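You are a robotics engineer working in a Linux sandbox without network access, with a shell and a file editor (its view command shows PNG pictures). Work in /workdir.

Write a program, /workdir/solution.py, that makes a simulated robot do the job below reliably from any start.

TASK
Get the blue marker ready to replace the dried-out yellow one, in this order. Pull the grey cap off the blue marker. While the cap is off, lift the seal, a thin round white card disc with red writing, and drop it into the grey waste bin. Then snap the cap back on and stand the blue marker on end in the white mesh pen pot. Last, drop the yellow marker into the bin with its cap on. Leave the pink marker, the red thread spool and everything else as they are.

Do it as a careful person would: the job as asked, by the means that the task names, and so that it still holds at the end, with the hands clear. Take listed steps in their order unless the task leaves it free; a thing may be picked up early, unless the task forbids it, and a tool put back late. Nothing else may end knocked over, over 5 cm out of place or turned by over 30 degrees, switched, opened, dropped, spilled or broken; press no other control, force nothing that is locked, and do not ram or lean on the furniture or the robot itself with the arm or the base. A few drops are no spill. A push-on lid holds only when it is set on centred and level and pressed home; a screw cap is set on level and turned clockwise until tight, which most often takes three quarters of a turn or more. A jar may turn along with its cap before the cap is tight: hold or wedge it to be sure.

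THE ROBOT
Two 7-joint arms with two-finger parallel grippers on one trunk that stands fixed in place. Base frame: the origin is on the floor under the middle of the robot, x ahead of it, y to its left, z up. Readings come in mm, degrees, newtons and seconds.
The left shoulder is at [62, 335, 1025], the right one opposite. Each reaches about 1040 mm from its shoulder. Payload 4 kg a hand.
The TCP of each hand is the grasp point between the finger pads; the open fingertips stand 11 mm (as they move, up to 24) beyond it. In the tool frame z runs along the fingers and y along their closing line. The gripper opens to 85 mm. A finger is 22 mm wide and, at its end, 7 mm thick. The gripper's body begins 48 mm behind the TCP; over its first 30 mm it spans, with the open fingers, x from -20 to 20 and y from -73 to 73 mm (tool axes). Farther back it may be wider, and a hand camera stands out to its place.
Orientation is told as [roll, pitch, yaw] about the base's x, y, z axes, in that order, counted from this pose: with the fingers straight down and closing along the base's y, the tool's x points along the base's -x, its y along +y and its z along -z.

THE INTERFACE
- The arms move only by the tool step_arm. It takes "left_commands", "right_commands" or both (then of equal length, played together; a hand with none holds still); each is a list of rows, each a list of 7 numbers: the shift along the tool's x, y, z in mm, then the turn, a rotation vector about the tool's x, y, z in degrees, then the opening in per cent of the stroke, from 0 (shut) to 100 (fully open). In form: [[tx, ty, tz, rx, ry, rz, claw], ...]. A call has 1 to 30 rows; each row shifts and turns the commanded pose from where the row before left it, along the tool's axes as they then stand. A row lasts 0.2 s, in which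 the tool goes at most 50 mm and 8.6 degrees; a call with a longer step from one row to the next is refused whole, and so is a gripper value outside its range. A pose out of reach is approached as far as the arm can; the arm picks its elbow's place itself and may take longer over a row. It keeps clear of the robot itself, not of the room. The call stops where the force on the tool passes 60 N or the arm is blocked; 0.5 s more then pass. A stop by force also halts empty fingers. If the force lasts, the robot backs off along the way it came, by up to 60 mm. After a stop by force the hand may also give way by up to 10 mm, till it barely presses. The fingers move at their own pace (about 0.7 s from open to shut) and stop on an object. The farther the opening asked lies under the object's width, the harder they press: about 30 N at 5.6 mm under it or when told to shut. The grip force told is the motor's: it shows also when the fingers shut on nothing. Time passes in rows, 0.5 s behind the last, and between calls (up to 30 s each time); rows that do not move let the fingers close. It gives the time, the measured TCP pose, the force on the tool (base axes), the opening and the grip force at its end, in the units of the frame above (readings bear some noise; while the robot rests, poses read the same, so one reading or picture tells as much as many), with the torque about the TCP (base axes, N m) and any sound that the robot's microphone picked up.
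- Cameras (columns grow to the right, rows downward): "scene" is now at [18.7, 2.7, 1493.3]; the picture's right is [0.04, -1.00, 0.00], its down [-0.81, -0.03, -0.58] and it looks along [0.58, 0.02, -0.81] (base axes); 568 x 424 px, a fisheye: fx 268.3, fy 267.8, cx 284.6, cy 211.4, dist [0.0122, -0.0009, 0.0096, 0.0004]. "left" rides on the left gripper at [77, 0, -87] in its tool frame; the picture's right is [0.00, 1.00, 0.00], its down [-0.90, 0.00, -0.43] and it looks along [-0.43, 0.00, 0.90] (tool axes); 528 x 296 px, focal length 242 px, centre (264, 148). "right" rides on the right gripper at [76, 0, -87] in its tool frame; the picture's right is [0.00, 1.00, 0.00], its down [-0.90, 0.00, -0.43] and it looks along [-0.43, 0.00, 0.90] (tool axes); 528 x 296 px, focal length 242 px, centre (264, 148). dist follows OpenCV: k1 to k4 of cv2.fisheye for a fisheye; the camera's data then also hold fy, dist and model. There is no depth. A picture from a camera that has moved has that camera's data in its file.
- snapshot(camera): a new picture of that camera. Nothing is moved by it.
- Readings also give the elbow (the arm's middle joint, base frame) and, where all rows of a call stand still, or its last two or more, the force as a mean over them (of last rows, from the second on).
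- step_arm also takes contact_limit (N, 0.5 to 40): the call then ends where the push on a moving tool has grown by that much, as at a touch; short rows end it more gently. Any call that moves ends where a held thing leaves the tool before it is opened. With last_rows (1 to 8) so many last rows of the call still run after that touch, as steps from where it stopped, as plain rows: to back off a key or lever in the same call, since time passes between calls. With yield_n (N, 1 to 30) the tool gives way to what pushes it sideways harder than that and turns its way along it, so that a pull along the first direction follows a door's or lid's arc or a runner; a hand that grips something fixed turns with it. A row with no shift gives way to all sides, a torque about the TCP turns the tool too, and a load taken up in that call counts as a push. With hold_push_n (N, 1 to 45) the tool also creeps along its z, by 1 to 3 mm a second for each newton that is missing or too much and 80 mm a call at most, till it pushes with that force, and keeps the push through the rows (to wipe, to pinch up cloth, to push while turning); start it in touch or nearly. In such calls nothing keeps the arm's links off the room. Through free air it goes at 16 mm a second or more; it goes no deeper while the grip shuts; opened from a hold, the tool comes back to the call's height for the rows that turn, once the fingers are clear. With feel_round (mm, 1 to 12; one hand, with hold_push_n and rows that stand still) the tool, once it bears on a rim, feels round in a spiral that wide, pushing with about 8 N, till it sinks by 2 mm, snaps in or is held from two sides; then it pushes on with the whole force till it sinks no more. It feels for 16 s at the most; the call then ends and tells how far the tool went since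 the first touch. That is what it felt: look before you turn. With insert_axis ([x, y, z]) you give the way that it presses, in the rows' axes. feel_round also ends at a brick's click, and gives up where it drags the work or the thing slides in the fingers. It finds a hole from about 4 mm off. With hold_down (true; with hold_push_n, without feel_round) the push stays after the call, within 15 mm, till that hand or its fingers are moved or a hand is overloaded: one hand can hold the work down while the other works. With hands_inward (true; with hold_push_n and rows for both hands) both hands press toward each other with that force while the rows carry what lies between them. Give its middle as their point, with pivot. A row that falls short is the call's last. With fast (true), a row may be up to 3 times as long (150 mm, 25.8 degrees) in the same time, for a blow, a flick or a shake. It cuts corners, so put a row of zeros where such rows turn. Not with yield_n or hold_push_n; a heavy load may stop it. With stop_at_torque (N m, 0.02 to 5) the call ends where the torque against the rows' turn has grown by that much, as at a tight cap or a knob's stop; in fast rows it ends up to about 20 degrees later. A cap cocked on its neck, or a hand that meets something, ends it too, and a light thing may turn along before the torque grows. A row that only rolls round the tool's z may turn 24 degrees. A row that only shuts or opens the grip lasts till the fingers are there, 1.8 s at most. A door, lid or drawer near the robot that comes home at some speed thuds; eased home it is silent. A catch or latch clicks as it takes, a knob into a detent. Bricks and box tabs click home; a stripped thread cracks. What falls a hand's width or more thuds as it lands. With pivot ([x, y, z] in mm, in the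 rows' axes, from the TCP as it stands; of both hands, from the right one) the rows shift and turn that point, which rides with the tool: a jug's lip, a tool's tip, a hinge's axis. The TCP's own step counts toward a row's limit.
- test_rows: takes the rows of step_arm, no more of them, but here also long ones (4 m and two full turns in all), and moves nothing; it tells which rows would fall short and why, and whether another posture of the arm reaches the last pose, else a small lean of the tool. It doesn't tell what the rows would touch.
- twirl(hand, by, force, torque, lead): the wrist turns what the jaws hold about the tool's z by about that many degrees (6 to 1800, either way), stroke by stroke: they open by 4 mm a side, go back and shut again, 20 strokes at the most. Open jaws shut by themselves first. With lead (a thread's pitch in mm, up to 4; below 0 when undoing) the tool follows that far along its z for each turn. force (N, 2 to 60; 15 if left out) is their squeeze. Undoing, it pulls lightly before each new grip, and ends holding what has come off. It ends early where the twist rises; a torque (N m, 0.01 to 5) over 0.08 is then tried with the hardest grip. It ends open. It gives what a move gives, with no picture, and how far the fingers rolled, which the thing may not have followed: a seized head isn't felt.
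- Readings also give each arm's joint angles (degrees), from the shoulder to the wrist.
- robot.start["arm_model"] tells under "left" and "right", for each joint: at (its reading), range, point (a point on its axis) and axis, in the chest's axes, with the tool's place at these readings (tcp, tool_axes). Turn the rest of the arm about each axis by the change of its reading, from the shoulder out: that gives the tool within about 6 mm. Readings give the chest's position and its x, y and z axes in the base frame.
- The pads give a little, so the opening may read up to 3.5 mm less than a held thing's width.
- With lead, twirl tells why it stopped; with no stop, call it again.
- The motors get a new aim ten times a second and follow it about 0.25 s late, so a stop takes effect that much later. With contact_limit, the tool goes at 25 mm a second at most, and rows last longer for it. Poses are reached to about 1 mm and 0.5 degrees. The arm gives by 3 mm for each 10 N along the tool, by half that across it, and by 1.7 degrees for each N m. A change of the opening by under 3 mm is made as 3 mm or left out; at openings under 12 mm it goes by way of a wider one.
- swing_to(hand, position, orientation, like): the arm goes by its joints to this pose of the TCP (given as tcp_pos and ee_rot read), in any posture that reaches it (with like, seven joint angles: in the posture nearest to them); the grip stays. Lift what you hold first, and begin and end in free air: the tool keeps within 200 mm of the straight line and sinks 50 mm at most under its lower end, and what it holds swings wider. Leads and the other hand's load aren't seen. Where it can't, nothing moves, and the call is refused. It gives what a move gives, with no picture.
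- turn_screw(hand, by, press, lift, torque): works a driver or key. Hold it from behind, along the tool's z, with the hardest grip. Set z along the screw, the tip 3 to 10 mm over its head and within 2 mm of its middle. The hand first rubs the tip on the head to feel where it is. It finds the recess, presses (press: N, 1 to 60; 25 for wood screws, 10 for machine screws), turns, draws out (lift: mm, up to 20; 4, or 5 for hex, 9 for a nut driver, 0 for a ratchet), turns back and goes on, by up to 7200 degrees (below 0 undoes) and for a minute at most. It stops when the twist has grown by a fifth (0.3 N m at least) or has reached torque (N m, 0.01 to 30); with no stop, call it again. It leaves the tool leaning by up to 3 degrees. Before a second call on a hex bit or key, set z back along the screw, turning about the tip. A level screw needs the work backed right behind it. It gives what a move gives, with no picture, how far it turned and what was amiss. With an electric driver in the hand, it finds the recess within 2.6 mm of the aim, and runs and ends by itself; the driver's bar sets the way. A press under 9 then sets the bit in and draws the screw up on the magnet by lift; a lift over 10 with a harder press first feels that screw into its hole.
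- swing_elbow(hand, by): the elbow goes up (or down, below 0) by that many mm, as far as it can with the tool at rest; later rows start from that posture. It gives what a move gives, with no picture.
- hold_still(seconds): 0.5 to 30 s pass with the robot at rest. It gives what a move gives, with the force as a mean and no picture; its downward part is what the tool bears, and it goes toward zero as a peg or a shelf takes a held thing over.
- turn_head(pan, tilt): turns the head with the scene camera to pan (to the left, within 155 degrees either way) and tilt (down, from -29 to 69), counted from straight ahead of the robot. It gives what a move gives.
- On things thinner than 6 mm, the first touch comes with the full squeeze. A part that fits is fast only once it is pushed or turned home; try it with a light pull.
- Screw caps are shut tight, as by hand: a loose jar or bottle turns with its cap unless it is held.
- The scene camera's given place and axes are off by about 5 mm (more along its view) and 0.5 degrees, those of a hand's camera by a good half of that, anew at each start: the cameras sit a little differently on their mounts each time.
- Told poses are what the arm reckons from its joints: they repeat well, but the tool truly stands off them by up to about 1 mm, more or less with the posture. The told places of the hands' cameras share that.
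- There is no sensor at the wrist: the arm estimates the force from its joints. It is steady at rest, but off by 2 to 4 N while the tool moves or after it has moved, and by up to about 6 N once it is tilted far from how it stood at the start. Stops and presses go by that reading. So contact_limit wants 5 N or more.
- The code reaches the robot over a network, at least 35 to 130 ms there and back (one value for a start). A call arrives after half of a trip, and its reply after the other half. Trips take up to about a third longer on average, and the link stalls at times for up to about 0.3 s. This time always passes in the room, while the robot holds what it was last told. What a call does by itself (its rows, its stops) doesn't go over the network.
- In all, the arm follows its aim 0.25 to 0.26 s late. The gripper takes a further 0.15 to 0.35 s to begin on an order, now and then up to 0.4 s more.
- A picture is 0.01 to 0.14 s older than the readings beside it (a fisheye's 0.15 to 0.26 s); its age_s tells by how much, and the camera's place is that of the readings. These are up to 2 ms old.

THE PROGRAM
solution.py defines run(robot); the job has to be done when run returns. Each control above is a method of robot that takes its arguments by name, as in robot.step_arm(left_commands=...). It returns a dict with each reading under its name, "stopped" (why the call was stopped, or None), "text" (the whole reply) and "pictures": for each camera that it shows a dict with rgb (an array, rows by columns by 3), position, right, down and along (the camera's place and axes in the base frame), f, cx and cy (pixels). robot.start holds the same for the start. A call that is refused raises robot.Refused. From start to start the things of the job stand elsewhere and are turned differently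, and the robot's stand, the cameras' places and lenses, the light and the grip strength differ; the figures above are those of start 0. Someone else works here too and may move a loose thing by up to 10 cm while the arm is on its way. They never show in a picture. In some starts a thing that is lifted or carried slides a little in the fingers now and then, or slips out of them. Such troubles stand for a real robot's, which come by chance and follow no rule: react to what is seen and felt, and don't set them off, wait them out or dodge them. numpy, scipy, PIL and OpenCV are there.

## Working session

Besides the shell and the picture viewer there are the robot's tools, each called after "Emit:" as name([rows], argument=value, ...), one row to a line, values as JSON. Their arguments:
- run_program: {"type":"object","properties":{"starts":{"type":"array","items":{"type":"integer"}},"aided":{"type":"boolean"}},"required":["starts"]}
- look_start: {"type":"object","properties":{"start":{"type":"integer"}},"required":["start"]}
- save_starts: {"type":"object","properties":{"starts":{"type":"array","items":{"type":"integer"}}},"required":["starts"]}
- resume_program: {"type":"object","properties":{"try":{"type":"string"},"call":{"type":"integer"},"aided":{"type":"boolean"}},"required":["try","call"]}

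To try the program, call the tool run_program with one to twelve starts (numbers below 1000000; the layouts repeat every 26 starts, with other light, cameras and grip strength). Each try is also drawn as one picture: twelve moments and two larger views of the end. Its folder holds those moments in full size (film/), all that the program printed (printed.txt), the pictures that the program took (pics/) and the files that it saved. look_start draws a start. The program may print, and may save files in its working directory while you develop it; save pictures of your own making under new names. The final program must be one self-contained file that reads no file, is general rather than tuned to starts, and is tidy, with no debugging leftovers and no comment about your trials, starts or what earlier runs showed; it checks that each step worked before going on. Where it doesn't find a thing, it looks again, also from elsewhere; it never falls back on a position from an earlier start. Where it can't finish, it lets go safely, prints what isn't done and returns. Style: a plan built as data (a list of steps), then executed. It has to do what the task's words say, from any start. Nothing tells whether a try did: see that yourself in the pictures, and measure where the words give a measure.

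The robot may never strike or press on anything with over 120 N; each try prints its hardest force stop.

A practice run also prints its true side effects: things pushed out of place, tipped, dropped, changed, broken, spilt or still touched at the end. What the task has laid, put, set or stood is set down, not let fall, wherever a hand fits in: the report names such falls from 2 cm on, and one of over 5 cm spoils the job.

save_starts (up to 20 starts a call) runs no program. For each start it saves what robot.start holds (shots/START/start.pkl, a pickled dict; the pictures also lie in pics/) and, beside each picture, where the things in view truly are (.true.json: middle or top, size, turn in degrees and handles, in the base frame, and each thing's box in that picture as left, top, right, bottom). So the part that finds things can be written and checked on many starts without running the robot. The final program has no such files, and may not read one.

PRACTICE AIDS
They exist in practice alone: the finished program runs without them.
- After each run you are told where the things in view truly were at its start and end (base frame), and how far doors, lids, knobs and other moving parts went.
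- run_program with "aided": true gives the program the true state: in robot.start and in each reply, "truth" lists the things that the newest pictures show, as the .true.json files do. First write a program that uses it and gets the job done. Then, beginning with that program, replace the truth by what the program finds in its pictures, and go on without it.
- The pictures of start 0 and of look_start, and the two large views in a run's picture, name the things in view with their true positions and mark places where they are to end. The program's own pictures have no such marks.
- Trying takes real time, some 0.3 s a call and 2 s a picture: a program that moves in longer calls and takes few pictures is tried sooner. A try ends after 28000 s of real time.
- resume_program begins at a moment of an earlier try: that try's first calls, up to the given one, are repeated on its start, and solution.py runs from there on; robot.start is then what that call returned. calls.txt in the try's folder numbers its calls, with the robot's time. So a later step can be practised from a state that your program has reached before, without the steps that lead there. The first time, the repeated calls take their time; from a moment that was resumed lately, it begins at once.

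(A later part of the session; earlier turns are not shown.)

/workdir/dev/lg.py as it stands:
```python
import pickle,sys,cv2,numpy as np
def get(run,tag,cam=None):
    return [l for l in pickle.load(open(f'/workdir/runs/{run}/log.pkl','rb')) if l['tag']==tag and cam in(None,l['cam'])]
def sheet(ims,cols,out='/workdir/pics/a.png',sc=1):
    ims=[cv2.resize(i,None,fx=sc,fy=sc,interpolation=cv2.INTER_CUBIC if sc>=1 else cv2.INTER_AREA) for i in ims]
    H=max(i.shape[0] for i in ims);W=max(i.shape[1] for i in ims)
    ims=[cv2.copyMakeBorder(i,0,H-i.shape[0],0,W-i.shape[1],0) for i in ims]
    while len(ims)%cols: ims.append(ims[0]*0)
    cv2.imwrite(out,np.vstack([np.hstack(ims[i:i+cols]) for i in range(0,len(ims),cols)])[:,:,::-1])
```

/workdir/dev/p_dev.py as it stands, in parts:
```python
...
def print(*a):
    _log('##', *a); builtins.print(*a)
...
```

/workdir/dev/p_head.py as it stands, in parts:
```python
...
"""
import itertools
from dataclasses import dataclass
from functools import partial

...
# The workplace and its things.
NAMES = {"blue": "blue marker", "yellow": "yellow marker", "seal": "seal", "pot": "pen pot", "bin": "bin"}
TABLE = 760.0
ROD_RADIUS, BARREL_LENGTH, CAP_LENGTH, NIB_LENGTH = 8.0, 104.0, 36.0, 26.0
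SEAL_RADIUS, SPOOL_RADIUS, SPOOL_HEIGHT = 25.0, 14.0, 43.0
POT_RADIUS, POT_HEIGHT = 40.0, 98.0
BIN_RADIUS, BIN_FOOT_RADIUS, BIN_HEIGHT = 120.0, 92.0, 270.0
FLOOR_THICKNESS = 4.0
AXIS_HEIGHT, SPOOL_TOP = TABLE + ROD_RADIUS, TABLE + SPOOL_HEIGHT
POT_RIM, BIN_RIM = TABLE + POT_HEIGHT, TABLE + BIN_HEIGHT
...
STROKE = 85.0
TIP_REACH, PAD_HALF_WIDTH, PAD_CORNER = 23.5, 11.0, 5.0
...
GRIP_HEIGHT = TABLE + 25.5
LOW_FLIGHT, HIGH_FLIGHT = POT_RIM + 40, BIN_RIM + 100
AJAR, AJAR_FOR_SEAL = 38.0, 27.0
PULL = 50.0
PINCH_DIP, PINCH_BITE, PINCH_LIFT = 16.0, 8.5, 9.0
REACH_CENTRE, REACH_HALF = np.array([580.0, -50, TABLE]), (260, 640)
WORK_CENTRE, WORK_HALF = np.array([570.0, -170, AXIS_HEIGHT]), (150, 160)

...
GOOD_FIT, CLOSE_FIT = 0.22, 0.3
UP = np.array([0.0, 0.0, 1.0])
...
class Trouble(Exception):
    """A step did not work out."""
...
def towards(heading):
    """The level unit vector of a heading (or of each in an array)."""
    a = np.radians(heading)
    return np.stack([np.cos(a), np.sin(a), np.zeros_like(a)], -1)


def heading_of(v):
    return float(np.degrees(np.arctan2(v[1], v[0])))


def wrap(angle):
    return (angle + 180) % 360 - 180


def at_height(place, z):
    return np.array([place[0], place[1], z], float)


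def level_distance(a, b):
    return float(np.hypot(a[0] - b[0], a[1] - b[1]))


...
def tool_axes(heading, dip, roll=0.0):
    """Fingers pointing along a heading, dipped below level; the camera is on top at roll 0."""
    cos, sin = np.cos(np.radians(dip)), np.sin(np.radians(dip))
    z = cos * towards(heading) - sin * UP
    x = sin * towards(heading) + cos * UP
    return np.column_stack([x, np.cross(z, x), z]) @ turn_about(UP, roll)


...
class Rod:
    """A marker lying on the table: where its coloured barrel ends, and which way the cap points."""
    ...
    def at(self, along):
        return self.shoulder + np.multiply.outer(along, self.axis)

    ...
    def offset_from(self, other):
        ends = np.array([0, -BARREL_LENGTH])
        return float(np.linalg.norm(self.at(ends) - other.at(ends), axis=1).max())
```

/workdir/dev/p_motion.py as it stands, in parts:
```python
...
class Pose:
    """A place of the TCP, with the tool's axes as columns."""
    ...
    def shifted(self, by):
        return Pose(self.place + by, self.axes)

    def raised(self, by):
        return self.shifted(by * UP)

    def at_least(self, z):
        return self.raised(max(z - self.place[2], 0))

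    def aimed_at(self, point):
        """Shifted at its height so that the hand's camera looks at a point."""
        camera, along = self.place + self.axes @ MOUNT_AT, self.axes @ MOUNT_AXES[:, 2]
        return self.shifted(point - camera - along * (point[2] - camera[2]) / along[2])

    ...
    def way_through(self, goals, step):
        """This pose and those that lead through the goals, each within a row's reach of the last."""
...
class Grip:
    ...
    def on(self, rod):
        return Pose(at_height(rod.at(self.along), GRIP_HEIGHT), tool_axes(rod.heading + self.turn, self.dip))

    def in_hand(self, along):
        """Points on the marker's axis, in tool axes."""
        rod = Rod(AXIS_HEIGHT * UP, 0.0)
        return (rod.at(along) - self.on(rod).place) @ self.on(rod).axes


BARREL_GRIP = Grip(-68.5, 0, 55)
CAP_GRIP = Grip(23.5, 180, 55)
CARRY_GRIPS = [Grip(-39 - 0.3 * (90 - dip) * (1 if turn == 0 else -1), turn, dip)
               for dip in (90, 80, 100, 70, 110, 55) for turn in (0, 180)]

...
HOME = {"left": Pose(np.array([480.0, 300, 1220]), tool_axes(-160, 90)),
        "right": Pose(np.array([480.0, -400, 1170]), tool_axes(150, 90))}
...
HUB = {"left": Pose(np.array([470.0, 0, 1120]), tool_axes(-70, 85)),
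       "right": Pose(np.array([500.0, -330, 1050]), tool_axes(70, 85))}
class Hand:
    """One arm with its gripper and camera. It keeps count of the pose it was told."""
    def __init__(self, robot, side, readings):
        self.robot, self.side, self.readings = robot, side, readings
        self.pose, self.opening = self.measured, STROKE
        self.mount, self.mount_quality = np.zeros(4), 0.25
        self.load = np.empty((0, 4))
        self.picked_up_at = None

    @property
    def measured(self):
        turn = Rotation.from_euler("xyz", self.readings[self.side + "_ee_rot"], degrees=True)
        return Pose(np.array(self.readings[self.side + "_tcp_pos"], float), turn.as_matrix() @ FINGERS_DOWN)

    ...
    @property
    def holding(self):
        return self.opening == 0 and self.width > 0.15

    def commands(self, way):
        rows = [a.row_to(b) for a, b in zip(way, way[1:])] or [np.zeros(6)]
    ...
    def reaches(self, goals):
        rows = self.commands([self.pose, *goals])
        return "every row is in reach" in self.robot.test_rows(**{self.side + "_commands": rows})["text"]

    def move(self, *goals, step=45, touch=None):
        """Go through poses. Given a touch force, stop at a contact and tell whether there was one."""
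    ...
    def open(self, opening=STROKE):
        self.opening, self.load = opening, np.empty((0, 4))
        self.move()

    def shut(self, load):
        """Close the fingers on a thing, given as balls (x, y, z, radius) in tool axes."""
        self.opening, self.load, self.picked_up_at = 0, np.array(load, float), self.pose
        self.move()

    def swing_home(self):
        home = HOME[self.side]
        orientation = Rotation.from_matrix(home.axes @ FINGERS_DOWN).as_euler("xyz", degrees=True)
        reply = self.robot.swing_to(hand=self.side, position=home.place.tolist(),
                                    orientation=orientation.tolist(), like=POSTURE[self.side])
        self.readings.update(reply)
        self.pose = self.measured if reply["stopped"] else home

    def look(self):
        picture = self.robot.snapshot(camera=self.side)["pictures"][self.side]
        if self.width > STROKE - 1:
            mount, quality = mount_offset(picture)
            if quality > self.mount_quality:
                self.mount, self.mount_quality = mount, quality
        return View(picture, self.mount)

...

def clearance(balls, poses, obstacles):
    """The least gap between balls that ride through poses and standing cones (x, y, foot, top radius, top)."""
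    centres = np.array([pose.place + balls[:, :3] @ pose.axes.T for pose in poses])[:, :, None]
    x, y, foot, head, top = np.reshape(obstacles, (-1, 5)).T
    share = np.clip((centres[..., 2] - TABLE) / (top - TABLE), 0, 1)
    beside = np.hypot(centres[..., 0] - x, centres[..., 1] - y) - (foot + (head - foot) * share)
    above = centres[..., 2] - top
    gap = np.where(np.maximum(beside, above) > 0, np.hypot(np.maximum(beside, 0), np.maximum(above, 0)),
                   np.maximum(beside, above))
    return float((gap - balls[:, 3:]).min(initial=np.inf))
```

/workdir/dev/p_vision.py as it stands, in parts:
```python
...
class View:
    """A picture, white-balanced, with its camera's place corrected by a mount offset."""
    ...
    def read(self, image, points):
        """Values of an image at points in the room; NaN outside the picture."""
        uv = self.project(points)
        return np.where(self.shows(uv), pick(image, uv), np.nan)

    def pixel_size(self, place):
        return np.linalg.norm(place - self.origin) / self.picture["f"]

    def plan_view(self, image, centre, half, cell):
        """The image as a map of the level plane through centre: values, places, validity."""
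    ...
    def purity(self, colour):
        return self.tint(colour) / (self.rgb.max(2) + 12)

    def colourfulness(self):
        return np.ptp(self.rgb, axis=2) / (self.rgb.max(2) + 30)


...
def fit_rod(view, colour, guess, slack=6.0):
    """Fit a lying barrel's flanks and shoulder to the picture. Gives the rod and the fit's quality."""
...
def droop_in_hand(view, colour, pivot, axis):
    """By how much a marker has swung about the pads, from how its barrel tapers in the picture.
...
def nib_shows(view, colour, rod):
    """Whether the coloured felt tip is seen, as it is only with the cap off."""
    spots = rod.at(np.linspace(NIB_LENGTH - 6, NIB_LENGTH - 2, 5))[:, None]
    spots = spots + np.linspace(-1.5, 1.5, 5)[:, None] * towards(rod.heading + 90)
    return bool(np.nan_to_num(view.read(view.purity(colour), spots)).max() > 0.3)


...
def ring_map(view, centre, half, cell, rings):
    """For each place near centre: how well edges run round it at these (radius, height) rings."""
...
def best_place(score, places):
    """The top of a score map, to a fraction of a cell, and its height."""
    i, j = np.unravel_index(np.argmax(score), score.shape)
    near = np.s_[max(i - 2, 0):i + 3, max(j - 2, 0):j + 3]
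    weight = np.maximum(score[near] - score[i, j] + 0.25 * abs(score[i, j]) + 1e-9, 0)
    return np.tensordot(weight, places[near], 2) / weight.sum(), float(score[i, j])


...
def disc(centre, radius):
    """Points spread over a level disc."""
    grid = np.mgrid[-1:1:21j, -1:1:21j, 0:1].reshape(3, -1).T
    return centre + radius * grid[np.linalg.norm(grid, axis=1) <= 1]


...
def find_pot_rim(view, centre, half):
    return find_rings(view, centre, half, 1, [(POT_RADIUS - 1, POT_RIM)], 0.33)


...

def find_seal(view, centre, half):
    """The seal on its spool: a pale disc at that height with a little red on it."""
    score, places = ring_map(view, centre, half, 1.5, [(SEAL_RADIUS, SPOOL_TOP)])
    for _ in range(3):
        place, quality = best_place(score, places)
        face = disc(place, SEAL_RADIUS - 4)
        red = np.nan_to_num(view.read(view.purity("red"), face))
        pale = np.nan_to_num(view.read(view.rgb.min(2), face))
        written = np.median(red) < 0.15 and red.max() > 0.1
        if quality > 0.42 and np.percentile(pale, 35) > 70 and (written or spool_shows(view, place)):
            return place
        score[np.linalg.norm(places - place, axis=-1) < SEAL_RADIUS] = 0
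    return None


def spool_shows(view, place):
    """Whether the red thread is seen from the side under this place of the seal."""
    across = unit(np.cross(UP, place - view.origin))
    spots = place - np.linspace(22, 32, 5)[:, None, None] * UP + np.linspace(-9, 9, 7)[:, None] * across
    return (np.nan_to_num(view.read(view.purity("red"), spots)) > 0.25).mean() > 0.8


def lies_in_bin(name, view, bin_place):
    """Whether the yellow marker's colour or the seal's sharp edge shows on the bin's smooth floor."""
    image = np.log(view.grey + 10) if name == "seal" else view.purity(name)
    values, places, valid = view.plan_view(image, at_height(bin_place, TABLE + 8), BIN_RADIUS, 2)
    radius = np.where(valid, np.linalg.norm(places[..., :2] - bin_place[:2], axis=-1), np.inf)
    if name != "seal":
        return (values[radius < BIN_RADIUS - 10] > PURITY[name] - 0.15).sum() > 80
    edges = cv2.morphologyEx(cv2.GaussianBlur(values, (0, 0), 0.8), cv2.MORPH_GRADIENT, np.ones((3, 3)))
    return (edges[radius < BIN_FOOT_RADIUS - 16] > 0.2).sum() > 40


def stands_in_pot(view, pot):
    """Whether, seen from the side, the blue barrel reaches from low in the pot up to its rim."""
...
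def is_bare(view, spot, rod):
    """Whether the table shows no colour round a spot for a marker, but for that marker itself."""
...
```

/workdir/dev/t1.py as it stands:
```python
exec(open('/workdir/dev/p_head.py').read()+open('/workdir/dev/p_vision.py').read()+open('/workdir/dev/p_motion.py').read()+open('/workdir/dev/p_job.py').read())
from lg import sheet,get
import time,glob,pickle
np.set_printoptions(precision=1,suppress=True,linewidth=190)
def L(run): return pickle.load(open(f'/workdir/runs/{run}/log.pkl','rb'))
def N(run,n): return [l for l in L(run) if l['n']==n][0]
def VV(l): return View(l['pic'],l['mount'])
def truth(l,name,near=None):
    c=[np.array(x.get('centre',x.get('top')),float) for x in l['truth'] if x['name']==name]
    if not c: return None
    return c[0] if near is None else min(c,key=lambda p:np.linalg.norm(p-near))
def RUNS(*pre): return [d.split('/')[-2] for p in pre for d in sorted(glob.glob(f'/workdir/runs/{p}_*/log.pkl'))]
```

View /workdir/pics/a.png

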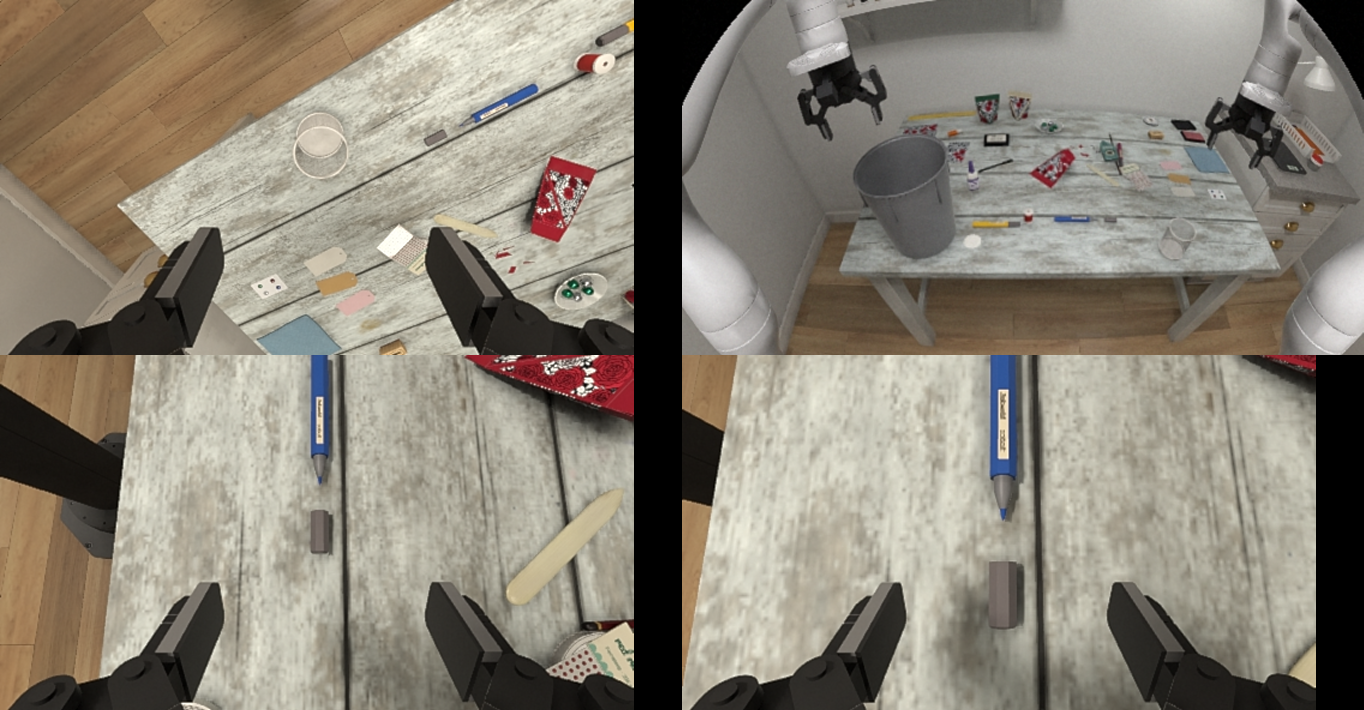

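```bash
cd /workdir/dev && mkdir -p bak && cp p_*.py bak/ && python - <<'E'
import re
def sub(path, old, new):
    s = open(path).read()
    assert s.count(old) == 1, (path, old[:60], s.count(old))
    open(path, 'w').write(s.replace(old, new))

# ---------------- head
sub('p_head.py', '''NAMES = {"blue": "blue marker", "yellow": "yellow marker", "seal": "seal", "pot": "pen pot", "bin": "bin"}''',
 '''NAMES = {"blue": "blue marker", "yellow": "yellow marker", "cap": "cap", "seal": "seal",
         "pot": "pen pot", "bin": "bin"}''')
sub('p_head.py', '''PINCH_DIP, PINCH_BITE, PINCH_LIFT = 16.0, 8.5, 9.0
''', '''PINCH_DIP, PINCH_BITE, PINCH_LIFT = 16.0, 8.5, 9.0
OVERHANG = 18.0
''')
sub('p_head.py', "import itertools\n", "import itertools\nfrom collections import Counter\n")

# ---------------- vision
s = open('p_vision.py').read()
a, b = s.index('def find_seal('), s.index('def spool_shows(')
s = s[:a] + '''def find_seal(view, centre, half):
    """The seal, on its spool or flat on the table: a pale disc of its size at that height."""
    found = []
    for z in (SPOOL_TOP, TABLE):
        score, places = ring_map(view, centre, half, 1.5, [(SEAL_RADIUS, z)])
        for _ in range(3):
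            place, quality = best_place(score, places)
            if quality > 0.42 and view.pixel_size(place) < 2.7 and looks_like_seal(view, place):
                found.append((quality, place))
            score[np.linalg.norm(places - place, axis=-1) < SEAL_RADIUS] = 0
    return max(found, key=lambda pair: pair[0])[1] if found else None


def on_spool(seal):
    return seal[2] > TABLE + SPOOL_HEIGHT / 2


def looks_like_seal(view, place):
    """On the spool it shows its writing or the thread; on the table it is paler than the wood."""
    face, about = disc(place, SEAL_RADIUS - 4), place + (SEAL_RADIUS + 9) * towards(np.arange(0, 360, 10))
    red = np.nan_to_num(view.read(view.purity("red"), face))
    pale = np.percentile(np.nan_to_num(view.read(view.rgb.min(2), face)), 35)
    if pale < 70 or np.median(red) > 0.15:
        return False
    if on_spool(place):
        return red.max() > 0.1 or spool_shows(view, place)
    return pale > np.median(np.nan_to_num(view.read(view.rgb.min(2), about)))


''' + s[b:]
a = s.index('def lies_in_bin(')
s = s[:a] + '''def find_table_edge(view, near):
    """How far ahead the table's front edge runs beside a place: where its pale grey top begins."""
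    cell, span = 0.5, 50
    pale = np.maximum(view.rgb.min(2) - np.ptp(view.rgb, axis=2), 0)
    values, places, valid = view.plan_view(pale, at_height(near - [110, 0, 0], TABLE), (160, 70), cell)
    profile = np.ma.median(np.ma.array(values, mask=~valid), axis=1).filled(np.nan)

    def rise(width):
        return np.nan_to_num(np.convolve(profile, np.repeat([1, -1], width) / width, "same"))[span:-span]

    rough = np.argmax(rise(span))
    if rise(span)[rough] < 45:
        return None
    close = np.abs(np.arange(len(profile) - 2 * span) - rough) < 8
    return places[span + np.argmax(rise(4) * close), 0, 0] - cell / 2


def find_cap(view, centre, half):
    """The loose cap: a grey bar with paler table on all four sides, its mouth taken to face left."""
    image, places, valid = view.plan_view(np.log(view.rgb.min(2) + 20), at_height(centre, AXIS_HEIGHT), half, 1.5)
    grid = 1.5 * np.mgrid[-22:23, -22:23, 0:1].reshape(3, 45, 45).transpose(1, 2, 0)

    def patch_mean(heading, along, across, length, width):
        weight = (np.clip((length / 2 - np.abs(grid @ towards(heading) - along)) / 1.5 + 0.5, 0, 1)
                  * np.clip((width / 2 - np.abs(grid @ towards(heading + 90) - across)) / 1.5 + 0.5, 0, 1))
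        return cv2.filter2D(image, -1, weight / weight.sum())

    def fit(heading):
        mean = partial(patch_mean, heading)
        sides = [mean(0, 10.5 * k, 32, 5) - mean(0, 5 * k, 32, 5) for k in (-1, 1)]
        ends = [mean(23.5 * k, 0, 7, 10) - mean(15.5 * k, 0, 7, 10) for k in (-1, 1)]
        score = (np.min(sides + ends, 0) + np.mean(sides + ends, 0)) / 2 * (np.min(sides + ends, 0) > 0.15)
        return (*best_place(score * valid, places), heading)

    place, quality, heading = max(map(fit, range(-180, 0, 6)), key=lambda found: found[1])
    cap = Rod(place - towards(heading) * CAP_LENGTH / 2, heading)
    body = cap.at(np.linspace(4, CAP_LENGTH - 4, 8))[:, None] + np.outer([-3, 0, 3], towards(heading + 90))
    grey = (view.read(view.colourfulness(), body) < 0.2) & (np.abs(view.read(view.grey, body) - 75) < 40)
    return cap if quality > 0.3 and grey.mean() > 0.9 and view.pixel_size(place) < 2.7 else None


''' + s[a:]
open('p_vision.py', 'w').write(s)

# ---------------- motion
sub('p_motion.py', "for dip in (90, 80, 100, 70, 110, 55) for turn in (0, 180)]", "for dip in (90, 80, 100, 70, 110, 55, 125, 42) for turn in (0, 180)]")
sub('p_motion.py', '''        self.load = np.empty((0, 4))
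        self.picked_up_at = None
''', '''        self.thing, self.load, self.picked_up_at = None, None, None
''')
sub('p_motion.py', '''    def holding(self):
        return self.opening == 0 and self.width > 0.15
''', '''    def holding(self):
        """The name of the thing between the fingers, or None."""
        return self.thing if self.width > 0.15 else None
''')
sub('p_motion.py', '''        self.opening, self.load = opening, np.empty((0, 4))
        self.move()

    def shut(self, load):
        """Close the fingers on a thing, given as balls (x, y, z, radius) in tool axes."""
        self.opening, self.load, self.picked_up_at = 0, np.array(load, float), self.pose
        self.move()
''', '''        self.opening, self.thing = opening, None
        self.move()

    def shut(self, thing, load):
        """Close the fingers on a thing, whose shape is given as balls (x, y, z, radius) in tool axes."""
        self.opening, self.thing, self.load, self.picked_up_at = 0, thing, load, self.pose
        self.move()
''')
sub('p_motion.py', '''

def clearance(''', '''
    def aloft(self, pose):
        """A pose, raised where need be till the hand and its load are higher than the pen pot."""
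        balls = self.balls()
        return pose.at_least(max(LOW_FLIGHT, POT_RIM + 15 - (balls[:, :3] @ pose.axes[2] - balls[:, 3]).min()))


def clearance(''')
E
cat > p_job.py <<'E'
# ----------------------------------------------------------------- the job

FINDERS = {"blue": partial(find_rod, "blue"), "yellow": partial(find_rod, "yellow"), "cap": find_cap,
           "seal": find_seal, "pot": find_pot, "bin": find_bin}
LOOKOUTS = {"left": [HOME["left"], Pose(np.array([520.0, 60, 1130]), tool_axes(-90, 85)),
                     Pose(np.array([540.0, -100, 1080]), tool_axes(-90, 70))],
            "right": [HOME["right"], Pose(np.array([520.0, -200, 1080]), tool_axes(90, 80)),
                      Pose(np.array([540.0, -480, 1080]), tool_axes(60, 90))]}
SHOULDERS = {"left": np.array([62.0, 335, 1025]), "right": np.array([62.0, -335, 1025])}


def rod_balls(grip, name):
    along = np.linspace(5 if name == "cap" else 5 - BARREL_LENGTH, CAP_LENGTH - 5, 8)
    return np.c_[grip.in_hand(along), np.full(8, ROD_RADIUS + 1)]


def waiting_pose(rod):
    """Where the right hand keeps the cap that it has pulled off."""
    return CAP_GRIP.on(rod).shifted(PULL * rod.axis)


def pinch_route(seal, heading):
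    """The way in to the seal, till the lower of the almost level fingers is just under its free rim."""
    axes, back = tool_axes(heading, PINCH_DIP, 90), -towards(heading)
    tip = seal + (SEAL_RADIUS - PINCH_BITE) * back + (0 if on_spool(seal) else np.array([-abs(heading) / 12, 0, 3]))
    pose = Pose(tip - PINCH_LIFT * axes[:, 1] - TIP_REACH * axes[:, 2], axes)
    return [Pose(pose.place + 30 * back + 70 * UP, tool_axes(heading + 25, 35, 90)),
            pose.shifted(30 * back + 30 * UP), pose.shifted(25 * back), pose]


def fingertip_pose(place, dip):
    """Shut fingers whose rounded tip rests on a place."""
    axes = tool_axes(-90, dip)
    corner = (TIP_REACH - PAD_CORNER) * axes[:, 2] + np.sign(dip - 90) * (PAD_HALF_WIDTH - PAD_CORNER) * axes[:, 0]
    return Pose(place + PAD_CORNER * UP - corner, axes)


def upright_pose(pot, tail, droop=0.0):
    """The right hand with the marker hanging from it over the pot, its tail at a height."""
    axes = tool_axes(heading_of(pot - SHOULDERS["right"]) + 110, CAP_GRIP.dip + 90 + droop)
    return Pose(at_height(pot, tail + BARREL_LENGTH + CAP_LENGTH / 2) - axes @ CAP_GRIP.in_hand(CAP_LENGTH / 2), axes)


class Job:
    """What is known of the things, and the steps of the job."""

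    def __init__(self, robot):
        self.robot = robot
        readings = dict(robot.start)
        self.left, self.right = Hand(robot, "left", readings), Hand(robot, "right", readings)
        self.known, self.searches = {}, Counter()
        self.seat = None

    # ----- looking

    def overview(self, pan=0):
        self.robot.turn_head(pan=pan, tilt=55)
        return View(self.robot.snapshot(camera="scene")["pictures"]["scene"])

    def look_from(self, hand, pose):
        if hand.pose is pose:
            return hand.look()
        self.travel(hand, pose)
        view = hand.look()
        self.go_home(hand)
        return view

    def locate(self, name, hand):
        """Where a thing was last seen, or else where a search finds it; each search begins elsewhere."""
        if name not in self.known:
            looks = [partial(self.look_from, free, pose)
                     for free in (hand, self.other(hand)) if not free.holding for pose in LOOKOUTS[free.side]]
            looks.insert(1, self.overview)
            looks += [partial(self.overview, pan) for pan in (-25, 25)]
            first = self.searches[name] % len(looks)
            self.searches[name] += 1
            found = (FINDERS[name](look(), REACH_CENTRE, REACH_HALF) for look in looks[first:] + looks[:first])
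            place = next((place for place in found if place is not None), None)
            if place is None:
                raise Trouble(f"the {NAMES[name]} is nowhere to be seen")
            self.known[name] = place
        return self.known[name]

    def glance(self, view):
        """Note it if a picture shows that the pot or the bin has been moved."""
        for name in {"pot", "bin"} & set(self.known):
            place = FINDERS[name](view, self.known[name], 130)
            if place is not None and level_distance(place, self.known[name]) > 22:
                self.known[name] = place

    def sight(self, name, hand, pose_for):
        """Go and look at a round thing from close by, following it if it has moved. Gives the picture."""
        for _ in range(3):
            last = self.locate(name, hand)
            self.travel(hand, pose_for(last))
            view = hand.look()
            place = FINDERS[name](view, self.known.pop(name), 130)
            if place is not None:
                self.known[name] = place
                if np.linalg.norm(place - last) < 25:
                    return view
        raise Trouble(f"the {NAMES[name]} is not where it was")

    def watch(self, name, hand, whole=False):
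        """Look at a lying marker or cap from close by and note where it is now. Gives the picture."""
        view, last = hand.look(), self.known.pop(name)
        rod, quality = (None, 0) if name == "cap" else fit_rod(view, name, last)
        if whole or quality < CLOSE_FIT:
            rod = FINDERS[name](view, last.middle, 170) or (rod if quality > CLOSE_FIT else None)
        if rod is None:
            raise Trouble(f"the {NAMES[name]} is not where it was")
        self.known[name] = rod
        if rod.offset_from(last) > 30:
            raise Trouble(f"the {NAMES[name]} has been moved")
        return view

    # ----- getting about

    def other(self, hand):
        return self.right if hand is self.left else self.left

    def obstacles(self, but=()):
        shapes = {"pot": (POT_RADIUS, POT_RADIUS, POT_RIM), "bin": (BIN_FOOT_RADIUS, BIN_RADIUS, BIN_RIM),
                  "spool": (SEAL_RADIUS, SEAL_RADIUS, SPOOL_TOP)}
        cones = [(*self.known[name][:2], *shapes[name]) for name in shapes if name in self.known and name not in but]
        for name in {"blue", "yellow"} & set(self.known) - set(but):
            axis = self.known[name].at(np.linspace(ROD_RADIUS - BARREL_LENGTH, CAP_LENGTH - ROD_RADIUS, 10))
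            cones += [(x, y, ROD_RADIUS, ROD_RADIUS, AXIS_HEIGHT + ROD_RADIUS) for x, y, _ in axis]
        return cones

    def choose(self, hand, options, route_of, room_of):
        """The first option that leaves ample room and is in reach; else the roomiest in reach."""
        rooms = [min(room_of(option), 20) for option in options]
        for index in np.argsort(np.negative(rooms), kind="stable"):
            if rooms[index] > 0 and hand.reaches(route_of(options[index])):
                return options[index]
        raise Trouble(f"the {hand.side} hand finds no clear way")

    def travel(self, hand, goal):
        """Rise, go over the things and come down at a pose in free air."""
        risen, above, hub = hand.aloft(hand.pose), hand.aloft(goal), HUB[hand.side]
        routes = [[risen, above, goal], [risen, Pose(at_height(risen.place, above.place[2]), above.axes), above, goal],
                  [risen, hub, above, goal], [risen.at_least(HIGH_FLIGHT), hub, above, goal],
                  [risen, hub, above.at_least(BIN_RIM), goal]]
        cramped = min(clearance(hand.balls(), [risen], self.obstacles()), 0)

        def room(route):
            return clearance(hand.balls(), risen.way_through(route, 20)[1:] or [goal], self.obstacles()) - cramped

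        hand.move(*self.choose(hand, routes, lambda route: route, room))

    def go_home(self, hand):
        if hand.pose is not HOME[hand.side]:
            self.travel(hand, HOME[hand.side])
            hand.swing_home()

    def let_go(self, hand):
        """Open the fingers a little, draw them back from what they held, and open them wide."""
        hand.open(AJAR)
        hand.move(hand.pose.withdrawn(70), step=20)
        hand.open()

    def set_down(self, hand, pose):
        self.travel(hand, pose.raised(40))
        hand.move(pose, step=4, touch=8)
        self.let_go(hand)

    def stand_back(self, hand):
        """Put down what the hand holds, and take the hand clear."""
        if hand.holding and hand.pose.place[2] > hand.picked_up_at.place[2] + 5:
            self.set_down(hand, hand.picked_up_at)
        elif hand.opening < STROKE:
            self.let_go(hand)
        self.go_home(hand)

    # ----- handling markers

    def take(self, hand, name, grip, from_afar=True):
        """Come down on a lying marker or cap, watching it on the way, and grip it. Gives the last picture."""
        rod = self.locate(name, hand)
        if from_afar:
            middle = rod.at(CAP_LENGTH / 2 if name == "cap" else -45)
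            self.travel(hand, grip.on(rod).at_least(LOW_FLIGHT).aimed_at(middle))
            self.watch(name, hand, whole=True)
            hand.move(grip.on(self.known[name]).raised(35))
        else:
            self.travel(hand, grip.on(rod).raised(35))
        view = self.watch(name, hand)
        pose = grip.on(self.known[name])
        hand.opening = AJAR
        hand.move(pose.raised(25), pose.raised(18))
        if hand.move(pose, step=5, touch=12):
            raise Trouble(f"the fingers met something at the {NAMES[name]}")
        hand.shut(name, rod_balls(grip, name))
        if not 12 < hand.width < 19:
            raise Trouble(f"the fingers missed the {NAMES[name]}")
        return view

    def carry_grip(self, hand, name, spot=None):
        """A grip about the marker's middle, with room for the hand there and at the spot it goes to."""
        rods = [self.known[name]] + ([spot] if spot else [])

        def route(grip):
            stops = [grip.on(rod).raised(up) for rod in rods for up in (110, 0, 110)]
            return [hand.aloft(hand.pose), HUB[hand.side], *stops]

        def room(grip):
            poses = [grip.on(rod).raised(up) for rod in rods for up in (0, 50, 110)]
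            return min(clearance(hand.balls(AJAR), poses, self.obstacles(but=[name])),
                       clearance(hand.balls(STROKE), poses[1:3], self.obstacles(but=[name])))

        return self.choose(hand, CARRY_GRIPS, route, room)

    def room_for_hands(self, rod):
        """How much room both hands have at the blue marker, if it lay so."""
        if abs(wrap(rod.heading + 90)) > 25 or np.any(np.abs(rod.shoulder - WORK_CENTRE)[:2] > WORK_HALF):
            return -np.inf
        left = np.vstack([self.left.balls(AJAR), rod_balls(BARREL_GRIP, "blue")])
        others = self.obstacles(but=["blue"])
        return min(clearance(left, [BARREL_GRIP.on(rod)], others),
                   clearance(self.right.balls(AJAR), [CAP_GRIP.on(rod), waiting_pose(rod)], others))

    def work_spot(self):
        """The nearest bare stretch of table where the blue marker can lie between the two hands."""
        view, rod = self.overview(), self.known["blue"]
        shifts = np.mgrid[-10:11, -10:11, 0:1].reshape(3, -1).T * [*WORK_HALF, 0] / 10.1
        spots = sorted((Rod(WORK_CENTRE + shift, -90.0) for shift in shifts), key=rod.offset_from)
        for least in (25, 10):
            for spot in spots:
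                if self.room_for_hands(spot) > least and is_bare(view, spot, rod):
                    return spot
        raise Trouble("there is no room to work on the blue marker")

    def make_room(self):
        """Lay the blue marker elsewhere if the hands can't work on it where it is."""
        rod = self.locate("blue", self.left)
        self.glance(self.overview())
        if self.room_for_hands(rod) > 6:
            return
        self.go_home(self.right)
        spot = self.work_spot()
        hand = self.left if rod.middle[1] > -300 or self.right.holding else self.right
        grip = self.carry_grip(hand, "blue", spot)
        self.take(hand, "blue", grip)
        del self.known["blue"]
        self.set_down(hand, grip.on(spot))
        self.known["blue"] = spot
        self.go_home(hand)

    def pull_cap(self):
        right = self.right
        self.take(right, "blue", CAP_GRIP, from_afar=False)
        self.seat = self.cap_gap()[0]
        gripped, axis = right.pose, self.known["blue"].axis
        right.move(gripped.shifted(20 * axis), step=3)
        right.move(gripped.shifted(PULL * axis), step=8)
        if not nib_shows(self.watch("blue", right), "blue", self.known["blue"]):
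            raise Trouble("the cap is still on")
        right.thing, right.load, right.picked_up_at = "cap", rod_balls(CAP_GRIP, "cap"), right.pose

    def cap_gap(self):
        """Where the barrel's shoulder is from the held cap: ahead, aside, and its angle to the cap."""
        view = self.watch("blue", self.right)
        rod, heading = self.known["blue"], heading_of(view.tool_axes[:, 0])
        ahead = (rod.shoulder - view.tcp) @ towards(heading)
        aside = (rod.at(10) - view.tcp) @ towards(heading + 90)
        return ahead, aside, wrap(rod.heading + 180 - heading)

    def line_up_cap(self, gap, lift):
        """Bring the cap onto the barrel's axis, that far short of its seat."""
        right = self.right
        for _ in range(4):
            ahead, aside, angle = self.cap_gap()
            heading = heading_of(right.pose.axes[:, 0])
            if max(abs(ahead - self.seat - gap) / 5, abs(aside), abs(angle) / 2) < 0.4:
                return
            nib = right.pose.place + (ahead - 10) * towards(heading) + aside * towards(heading + 90)
            place = nib - (self.seat + gap - 10) * towards(heading + angle)
            right.move(Pose(at_height(place, GRIP_HEIGHT + lift), tool_axes(heading + angle, CAP_GRIP.dip)), step=5)

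    def press_cap_on(self, lift):
        """One go at pushing the cap home. Tells whether it then holds against a light pull."""
        right = self.right
        self.line_up_cap(30, lift)
        self.line_up_cap(15, lift)
        ahead = towards(heading_of(right.pose.axes[:, 0]))
        seated = right.pose.shifted(15 * ahead)
        for beyond in range(0, 37, 6):
            right.move(seated.shifted(beyond * ahead), step=2)
            span = (self.left.measured.place - right.measured.place) @ ahead
            jammed = beyond >= 6 and span > (self.left.pose.place - seated.place) @ ahead + 6
            if jammed or "snap" in right.readings["text"]:
                break
        right.move(seated, step=3)
        pressed = self.cap_gap()[0]
        right.move(seated.shifted(-5 * ahead), step=2)
        pulled = self.cap_gap()[0]
        holds = pressed - self.seat < 7 and pulled - pressed < 2.5
        right.move(seated if holds else seated.shifted(-PULL * ahead), step=3)
        return holds

    # ----- the pen pot

    def hover_by_pot(self):
        """Look down at the pot from beside it, on the side toward where the marker lay."""
        def pose_for(pot):
            bearing = heading_of(pot - SHOULDERS["right"])
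            beside = pot + np.copysign(70, self.right.picked_up_at.place[0] - pot[0]) * towards(bearing)
            return Pose(at_height(beside, POT_RIM + 160), tool_axes(bearing + 110, 100))

        self.sight("pot", self.right, pose_for)
        return self.known["pot"]

    def lower_into_pot(self):
        right, pot = self.right, self.hover_by_pot()
        axis = CAP_GRIP.in_hand(1) - CAP_GRIP.in_hand(0)
        droop, quality = droop_in_hand(right.look(), "blue", CAP_GRIP.in_hand(CAP_LENGTH / 2), axis)
        if quality < GOOD_FIT:
            raise Trouble("the blue marker is not seen in the hand")
        right.move(upright_pose(pot, POT_RIM + 25, droop))
        if right.move(upright_pose(pot, POT_RIM - 40, droop), step=5, touch=6):
            raise Trouble("the marker met the pot's rim")
        rim = find_pot_rim(right.look(), pot, 50)
        if rim is None or level_distance(rim, pot) > 25:
            raise Trouble("the pot has been moved")
        right.move(upright_pose(pot, TABLE + FLOOR_THICKNESS + 12, droop), step=10, touch=6)
        if not right.move(upright_pose(pot, TABLE - 12, droop), step=2, touch=5):
            raise Trouble("the marker does not reach the pot's floor")
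        self.let_go(right)
        if not stands_in_pot(right.look(), pot):
            raise Trouble("the blue marker is not seen in the pot")

    def is_potted(self):
        """For a blue marker that was lost from sight: whether it stands in the pot after all."""
        if "blue" in self.known or self.right.holding:
            return False
        pot = self.hover_by_pot()
        self.right.move(upright_pose(pot, TABLE + 30).withdrawn(90))
        potted = stands_in_pot(self.right.look(), pot)
        self.go_home(self.right)
        return potted

    # ----- the seal and the bin

    def look_at_seal(self):
        def pose_for(seal):
            if on_spool(seal):
                return Pose(seal + 70 * UP, tool_axes(20, 60, 90)).withdrawn(20)
            poses = [Pose(LOW_FLIGHT * UP, tool_axes(-90, dip)).aimed_at(seal + [12, 0, 0]) for dip in (90, 105, 120)]
            return self.choose(self.left, poses, lambda pose: [HUB["left"], pose],
                               lambda pose: clearance(self.left.balls(), [pose], self.obstacles()))

        view = self.sight("seal", self.left, pose_for)
        if on_spool(self.known["seal"]):
            self.known["spool"] = self.known["seal"]
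        return view

    def slide_seal(self, x):
        """Put a fingertip on the flat seal and draw it past the other things, to that far ahead."""
        left, seal = self.left, self.known["seal"]

        def track(option):
            aside, dip = option
            places = seal, seal + [0, aside, 0], np.array([x, seal[1] + aside, seal[2]])
            return [fingertip_pose(place, dip) for place in places]

        def room(option):
            way = track(option)[0].way_through(track(option), 15)
            card = np.append((seal - way[0].place) @ way[0].axes, SEAL_RADIUS - 3)
            return min(clearance(left.balls(0), way, self.obstacles()),
                       clearance(card[None], way[1:] or way, self.obstacles()))

        options = list(itertools.product((0, -40, 40, -80, 80, -120, 120, -160, 160), (90, 105, 120)))
        start, *rest = track(self.choose(left, options, track, room))
        left.open(0)
        self.travel(left, start.raised(25))
        if not left.move(start.raised(-6), step=2, touch=6):
            raise Trouble("the fingertip does not reach the seal")
        sunk = left.pose.place[2] - start.place[2] - 1
        left.move(*(pose.raised(sunk) for pose in rest), step=8)
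        self.known["seal"] = seal + rest[-1].place - start.place
        left.move(left.pose.withdrawn(40), step=10)
        left.open()

    def free_seal(self):
        """See to it that the seal's rim stands free: off its spool, or over the table's edge."""
        for _ in range(5):
            view, seal = self.look_at_seal(), self.known["seal"]
            if on_spool(seal):
                return
            edge = find_table_edge(view, seal)
            if edge is None:
                raise Trouble("the table's edge is not seen")
            goal = edge + SEAL_RADIUS - OVERHANG
            if seal[0] - goal < 2.5:
                return
            self.slide_seal(goal if seal[0] - goal < 40 else goal + 22)
        raise Trouble("the seal does not slide to the table's edge")

    def pinch_seal(self):
        """Take the seal by its two faces."""
        self.free_seal()
        left, seal = self.left, self.known["seal"]
        opening = AJAR_FOR_SEAL if on_spool(seal) else AJAR

        def room(route):
            return clearance(left.balls(opening), route[1:], self.obstacles(but=["spool"] * on_spool(seal)))

        routes = [pinch_route(seal, heading) for heading in (0, 20, -20, 40, -40)]
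        *approach, pose = self.choose(left, routes, lambda route: route, room)
        left.opening = opening
        left.move(*approach)
        if on_spool(seal) and not spool_shows(left.look(), seal):
            raise Trouble("the seal has been moved")
        left.move(pose, step=5)
        left.shut("seal", [(0, 0, TIP_REACH + SEAL_RADIUS - PINCH_BITE, SEAL_RADIUS + 8)])
        del self.known["seal"]
        left.move(pose.raised(40), step=15)
        if not left.holding:
            raise Trouble("the fingers missed the seal")
        left.move(Pose(pose.place + [-55 if on_spool(seal) else 55, 0, 110], tool_axes(20, 50, 90)))

    def hover_over_bin(self):
        def pose_for(place):
            return Pose(at_height(place, HIGH_FLIGHT), tool_axes(heading_of(place - SHOULDERS["left"]), 80, 90))

        return self.sight("bin", self.left, pose_for)

    def drop_into_bin(self):
        left, name = self.left, self.left.holding
        self.hover_over_bin()
        above = Pose(at_height(self.known["bin"], HIGH_FLIGHT), left.pose.axes)
        left.move(above, above.raised(BIN_RIM + 20 - HIGH_FLIGHT))
        left.open()
        left.move(above)
        if not self.is_binned(name):
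            raise Trouble(f"the {NAMES[name]} is not seen in the bin")

    def is_binned(self, name):
        """For a thing that is neither held nor known to lie elsewhere: whether it is seen in the bin."""
        if name in self.known or self.left.holding:
            return False
        return lies_in_bin(name, self.hover_over_bin(), self.known["bin"])

    # ----- the steps

    def survey(self):
        for hand in (self.right, self.left):
            hand.open()
            hand.swing_home()
        for name, hand in (("bin", self.left), ("pot", self.right), ("blue", self.right),
                           ("yellow", self.left), ("seal", self.left)):
            self.locate(name, hand)
        if on_spool(self.known["seal"]):
            self.known["spool"] = self.known["seal"]

    def uncap(self):
        self.make_room()
        view = self.take(self.left, "blue", BARREL_GRIP)
        if self.seat is None or not nib_shows(view, "blue", self.known["blue"]):
            self.pull_cap()
        self.let_go(self.left)

    def bin_seal(self):
        if not self.is_binned("seal"):
            if not self.left.holding:
                self.pinch_seal()
            self.drop_into_bin()

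    def recap(self):
        left, right = self.left, self.right

        def cap_is_waiting():
            return "blue" in self.known and level_distance(waiting_pose(self.known["blue"]).place, right.pose.place) < 15

        if not right.holding:
            self.stand_back(right)
            self.take(right, "cap", CAP_GRIP)
            del self.known["cap"]
        if not cap_is_waiting():
            self.go_home(right)
        self.make_room()
        self.take(left, "blue", BARREL_GRIP)
        if not cap_is_waiting():
            self.travel(right, waiting_pose(self.known["blue"]).raised(15))
            right.move(waiting_pose(self.known["blue"]), step=3)
        if not any(map(self.press_cap_on, (0, -0.8, 0.8))):
            self.let_go(right)
            raise Trouble("the cap does not snap on")
        right.thing, right.load, right.picked_up_at = "blue", rod_balls(CAP_GRIP, "blue"), right.pose
        self.let_go(left)

    def stand_in_pot(self):
        self.go_home(self.left)
        if not self.is_potted():
            if not self.right.holding:
                self.make_room()
                self.take(self.right, "blue", CAP_GRIP)
            self.known.pop("blue", None)
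            self.lower_into_pot()
        self.go_home(self.right)

    def bin_yellow(self):
        left = self.left
        if not self.is_binned("yellow"):
            if not left.holding:
                self.locate("yellow", left)
                self.glance(left.look())
                self.take(left, "yellow", self.carry_grip(left, "yellow"))
                del self.known["yellow"]
            self.drop_into_bin()
        self.go_home(left)


@dataclass(frozen=True)
class Step:
    """A part of the job, and the things that stay in the hands between its tries."""
    aim: str
    action: object
    keep: tuple = ()
    tries: int = 5


PLAN = [
    Step("find the things", Job.survey, tries=2),
    Step("pull the cap off the blue marker", Job.uncap),
    Step("drop the seal into the bin", Job.bin_seal, keep=("seal", "cap")),
    Step("snap the cap back on", Job.recap, keep=("cap",)),
    Step("stand the blue marker in the pen pot", Job.stand_in_pot),
    Step("drop the yellow marker into the bin", Job.bin_yellow, keep=("yellow",)),
]


def succeeds(aim, action):
    try:
        action()
        return True
    except Exception as trouble:
        print(f"Could not {aim}: {trouble}.")
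        return False


def clear_hands(job, keep=()):
    for hand in (job.right, job.left):
        if hand.holding not in keep:
            succeeds(f"take the {hand.side} hand clear", partial(job.stand_back, hand))


def run(robot):
    job = Job(robot)
    for number, step in enumerate(PLAN):
        for _ in range(step.tries):
            if succeeds(step.aim, partial(step.action, job)):
                break
            clear_hands(job, step.keep)
        else:
            clear_hands(job)
            print("Not done:", "; ".join(left_over.aim for left_over in PLAN[number:]) + ".")
            return
    print("The job is done.")
E
python - <<'E'
s=open('/workdir/dev/p_motion.py').read()
s=s.replace('''    def at_least(self, z):''','''    def withdrawn(self, by):
        return self.shifted(-by * self.axes[:, 2])

    def at_least(self, z):''')
open('/workdir/dev/p_motion.py','w').write(s)
s=open('/workdir/dev/p_vision.py').read()
s=s.replace("    return seal[2] > TABLE + SPOOL_HEIGHT / 2","    return bool(seal[2] > TABLE + SPOOL_HEIGHT / 2)")
open('/workdir/dev/p_vision.py','w').write(s)
E
cat > t21.py <<'E'
exec(open('t1.py').read())
r='014_start104'
for l in L(r):
    t=time.time(); v=VV(l); c=find_cap(v,REACH_CENTRE,REACH_HALF) if l['n']<5 else find_cap(v,np.array([650,-200,768.]),170)
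    print(l['n'],l['cam'],c and (c.at(18),c.heading),round(time.time()-t,1))
r='013_start104'
for n in (5,34,51,54,57,60,63,68):
    l=N(r,n); v=VV(l); t=time.time(); s=find_seal(v,REACH_CENTRE,REACH_HALF)
    print(n,l['cam'],s,round(time.time()-t,1), s is not None and find_table_edge(v,s), v.origin)
E
python t21.py
```

```text
1 right None 3.2
3 scene None 3.3
6 right None 1.1
8 right None 1.1
5 left [648.   -5.8 803. ] 0.3 468.27778971060206 [ 408.6  273.9 1305.7]
34 left [649.9 -10.3 803. ] 0.3 485.6020457975137 [ 626.3 -101.2  966.9]
51 left None 0.3 False [ 590.8  222.  1215.4]
54 scene None 0.3 False [  18.1    0.1 1492.5]
57 left [572.8 149.1 760. ] 0.3 468.06741033011326 [ 406.4  271.4 1306.8]
60 left [574.3 148.3 760. ] 0.3 470.5740784623671 [ 522.7  -42.  1229.2]
63 left [838.7  -4.3 760. ] 0.3 None [ 543.3 -185.4 1161.9]
68 scene None 0.3 False [  11.1  -31.4 1492.5]
```

```bash
cd /workdir/dev && cat > t22.py <<'E'
exec(open('t1.py').read())
r='013_start104'; ims=[]
for n,c in ((34,(520,-10)),(60,(520,140)),(63,(520,-100)),(63,(838,-4))):
    v=VV(N(r,n)); im,pl,va=v.plan_view(v.rgb,np.array([*c,760.]),(100,100),0.66)
    im=np.clip(im*va[...,None],0,255).astype(np.uint8).copy()
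    for x in (470,485):
        i=int(np.argmin(abs(pl[:,0,0]-x))); im[i,:30]=(255,0,0)
    ims.append(im)
    print(n,find_table_edge(v,np.array([574.,c[1],760])))
sheet(ims,4)
l=N('014_start104',8); v=VV(l); cap=Rod(np.array([650,-241,768.]),-90.)
body = cap.at(np.linspace(4, CAP_LENGTH - 4, 8))[:, None] + np.outer([-3, 0, 3], towards(0))
print(v.read(v.colourfulness(),body).T*100, v.read(v.grey,body).T)
E
python t22.py
```

```text
34 485.75
60 470.75
63 470.75
63 470.25
[[5.3 5.7 5.8 5.8 5.9 5.8 5.9 5.7]
 [5.6 5.  5.3 5.8 5.4 5.3 5.9 5.7]
 [5.5 4.9 4.9 5.6 6.2 5.6 5.7 4.9]] [[95.9 96.6 96.7 95.4 95.2 93.6 90.3 87.2]
 [95.8 94.7 95.4 95.7 94.5 94.8 92.2 88.7]
 [66.2 66.1 65.3 64.8 65.9 65.9 64.7 65.4]]
```

View /workdir/pics/a.png

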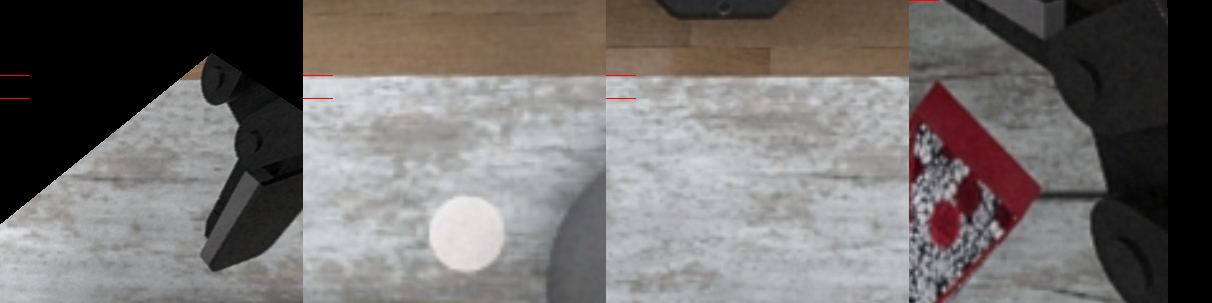

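```bash
cd /workdir/dev && python - <<'E'
s=open('p_vision.py').read()
a,b=s.index('    def fit(heading):'),s.index('def lies_in_bin(')
s=s[:a]+'''    def fit(heading):
        mean = partial(patch_mean, heading)
        inner = mean(0, 0, CAP_LENGTH, 2 * ROD_RADIUS)
        sides = [mean(0, 15 * k, CAP_LENGTH, 14) for k in (-1, 1)] + [mean(24 * k, 0, 10, 12) for k in (-1, 1)]
        contrast = np.min(sides, 0) - inner
        return (*best_place((np.mean(sides, 0) - inner) * (contrast > 0.2) * valid, places), heading)

    place, quality, heading = max(map(fit, range(-180, 0, 6)), key=lambda found: found[1])
    cap = Rod(place - towards(heading) * CAP_LENGTH / 2, heading)
    body = cap.at(np.linspace(4, CAP_LENGTH - 4, 8))[:, None] + np.outer([-3, 0, 3], towards(heading + 90))
    grey = (view.read(view.colourfulness(), body) < 0.2) & (np.abs(view.read(view.grey, body) - 80) < 40)
    if DBG: print(place, heading, round(quality,2), grey.mean())
    return cap if quality > 0.38 and grey.mean() > 0.9 and view.pixel_size(place) < 2.7 else None


'''+s[b:]
s=s.replace('''    return pale > np.median(np.nan_to_num(view.read(view.rgb.min(2), about)))''','''    wood = np.percentile(np.nan_to_num(view.read(view.rgb.min(2), about)), 65)
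    return 0.55 * pale < wood < pale''')
open('p_vision.py','w').write(s)
E
sed -i '1a DBG=1' t21.py; python t21.py
```

```text
[659.3  -9.6 768. ] -36 0.85 0.125
1 right None 2.0
[653.6 -15.4 768. ] -36 0.71 0.0
3 scene None 2.1
[ 503.8 -366.5  768. ] -150 0.68 0.16666666666666666
6 right None 0.8
[ 566.8 -299.5  768. ] -24 0.75 0.0
8 right None 0.8
5 left [648.   -5.8 803. ] 0.3 468.27778971060206 [ 408.6  273.9 1305.7]
34 left [649.9 -10.3 803. ] 0.3 485.6020457975137 [ 626.3 -101.2  966.9]
51 left None 0.3 False [ 590.8  222.  1215.4]
54 scene None 0.3 False [  18.1    0.1 1492.5]
57 left [572.8 149.1 760. ] 0.3 468.06741033011326 [ 406.4  271.4 1306.8]
60 left [574.3 148.3 760. ] 0.3 470.5740784623671 [ 522.7  -42.  1229.2]
63 left [838.7  -4.3 760. ] 0.3 None [ 543.3 -185.4 1161.9]
68 scene None 0.2 False [  11.1  -31.4 1492.5]
```

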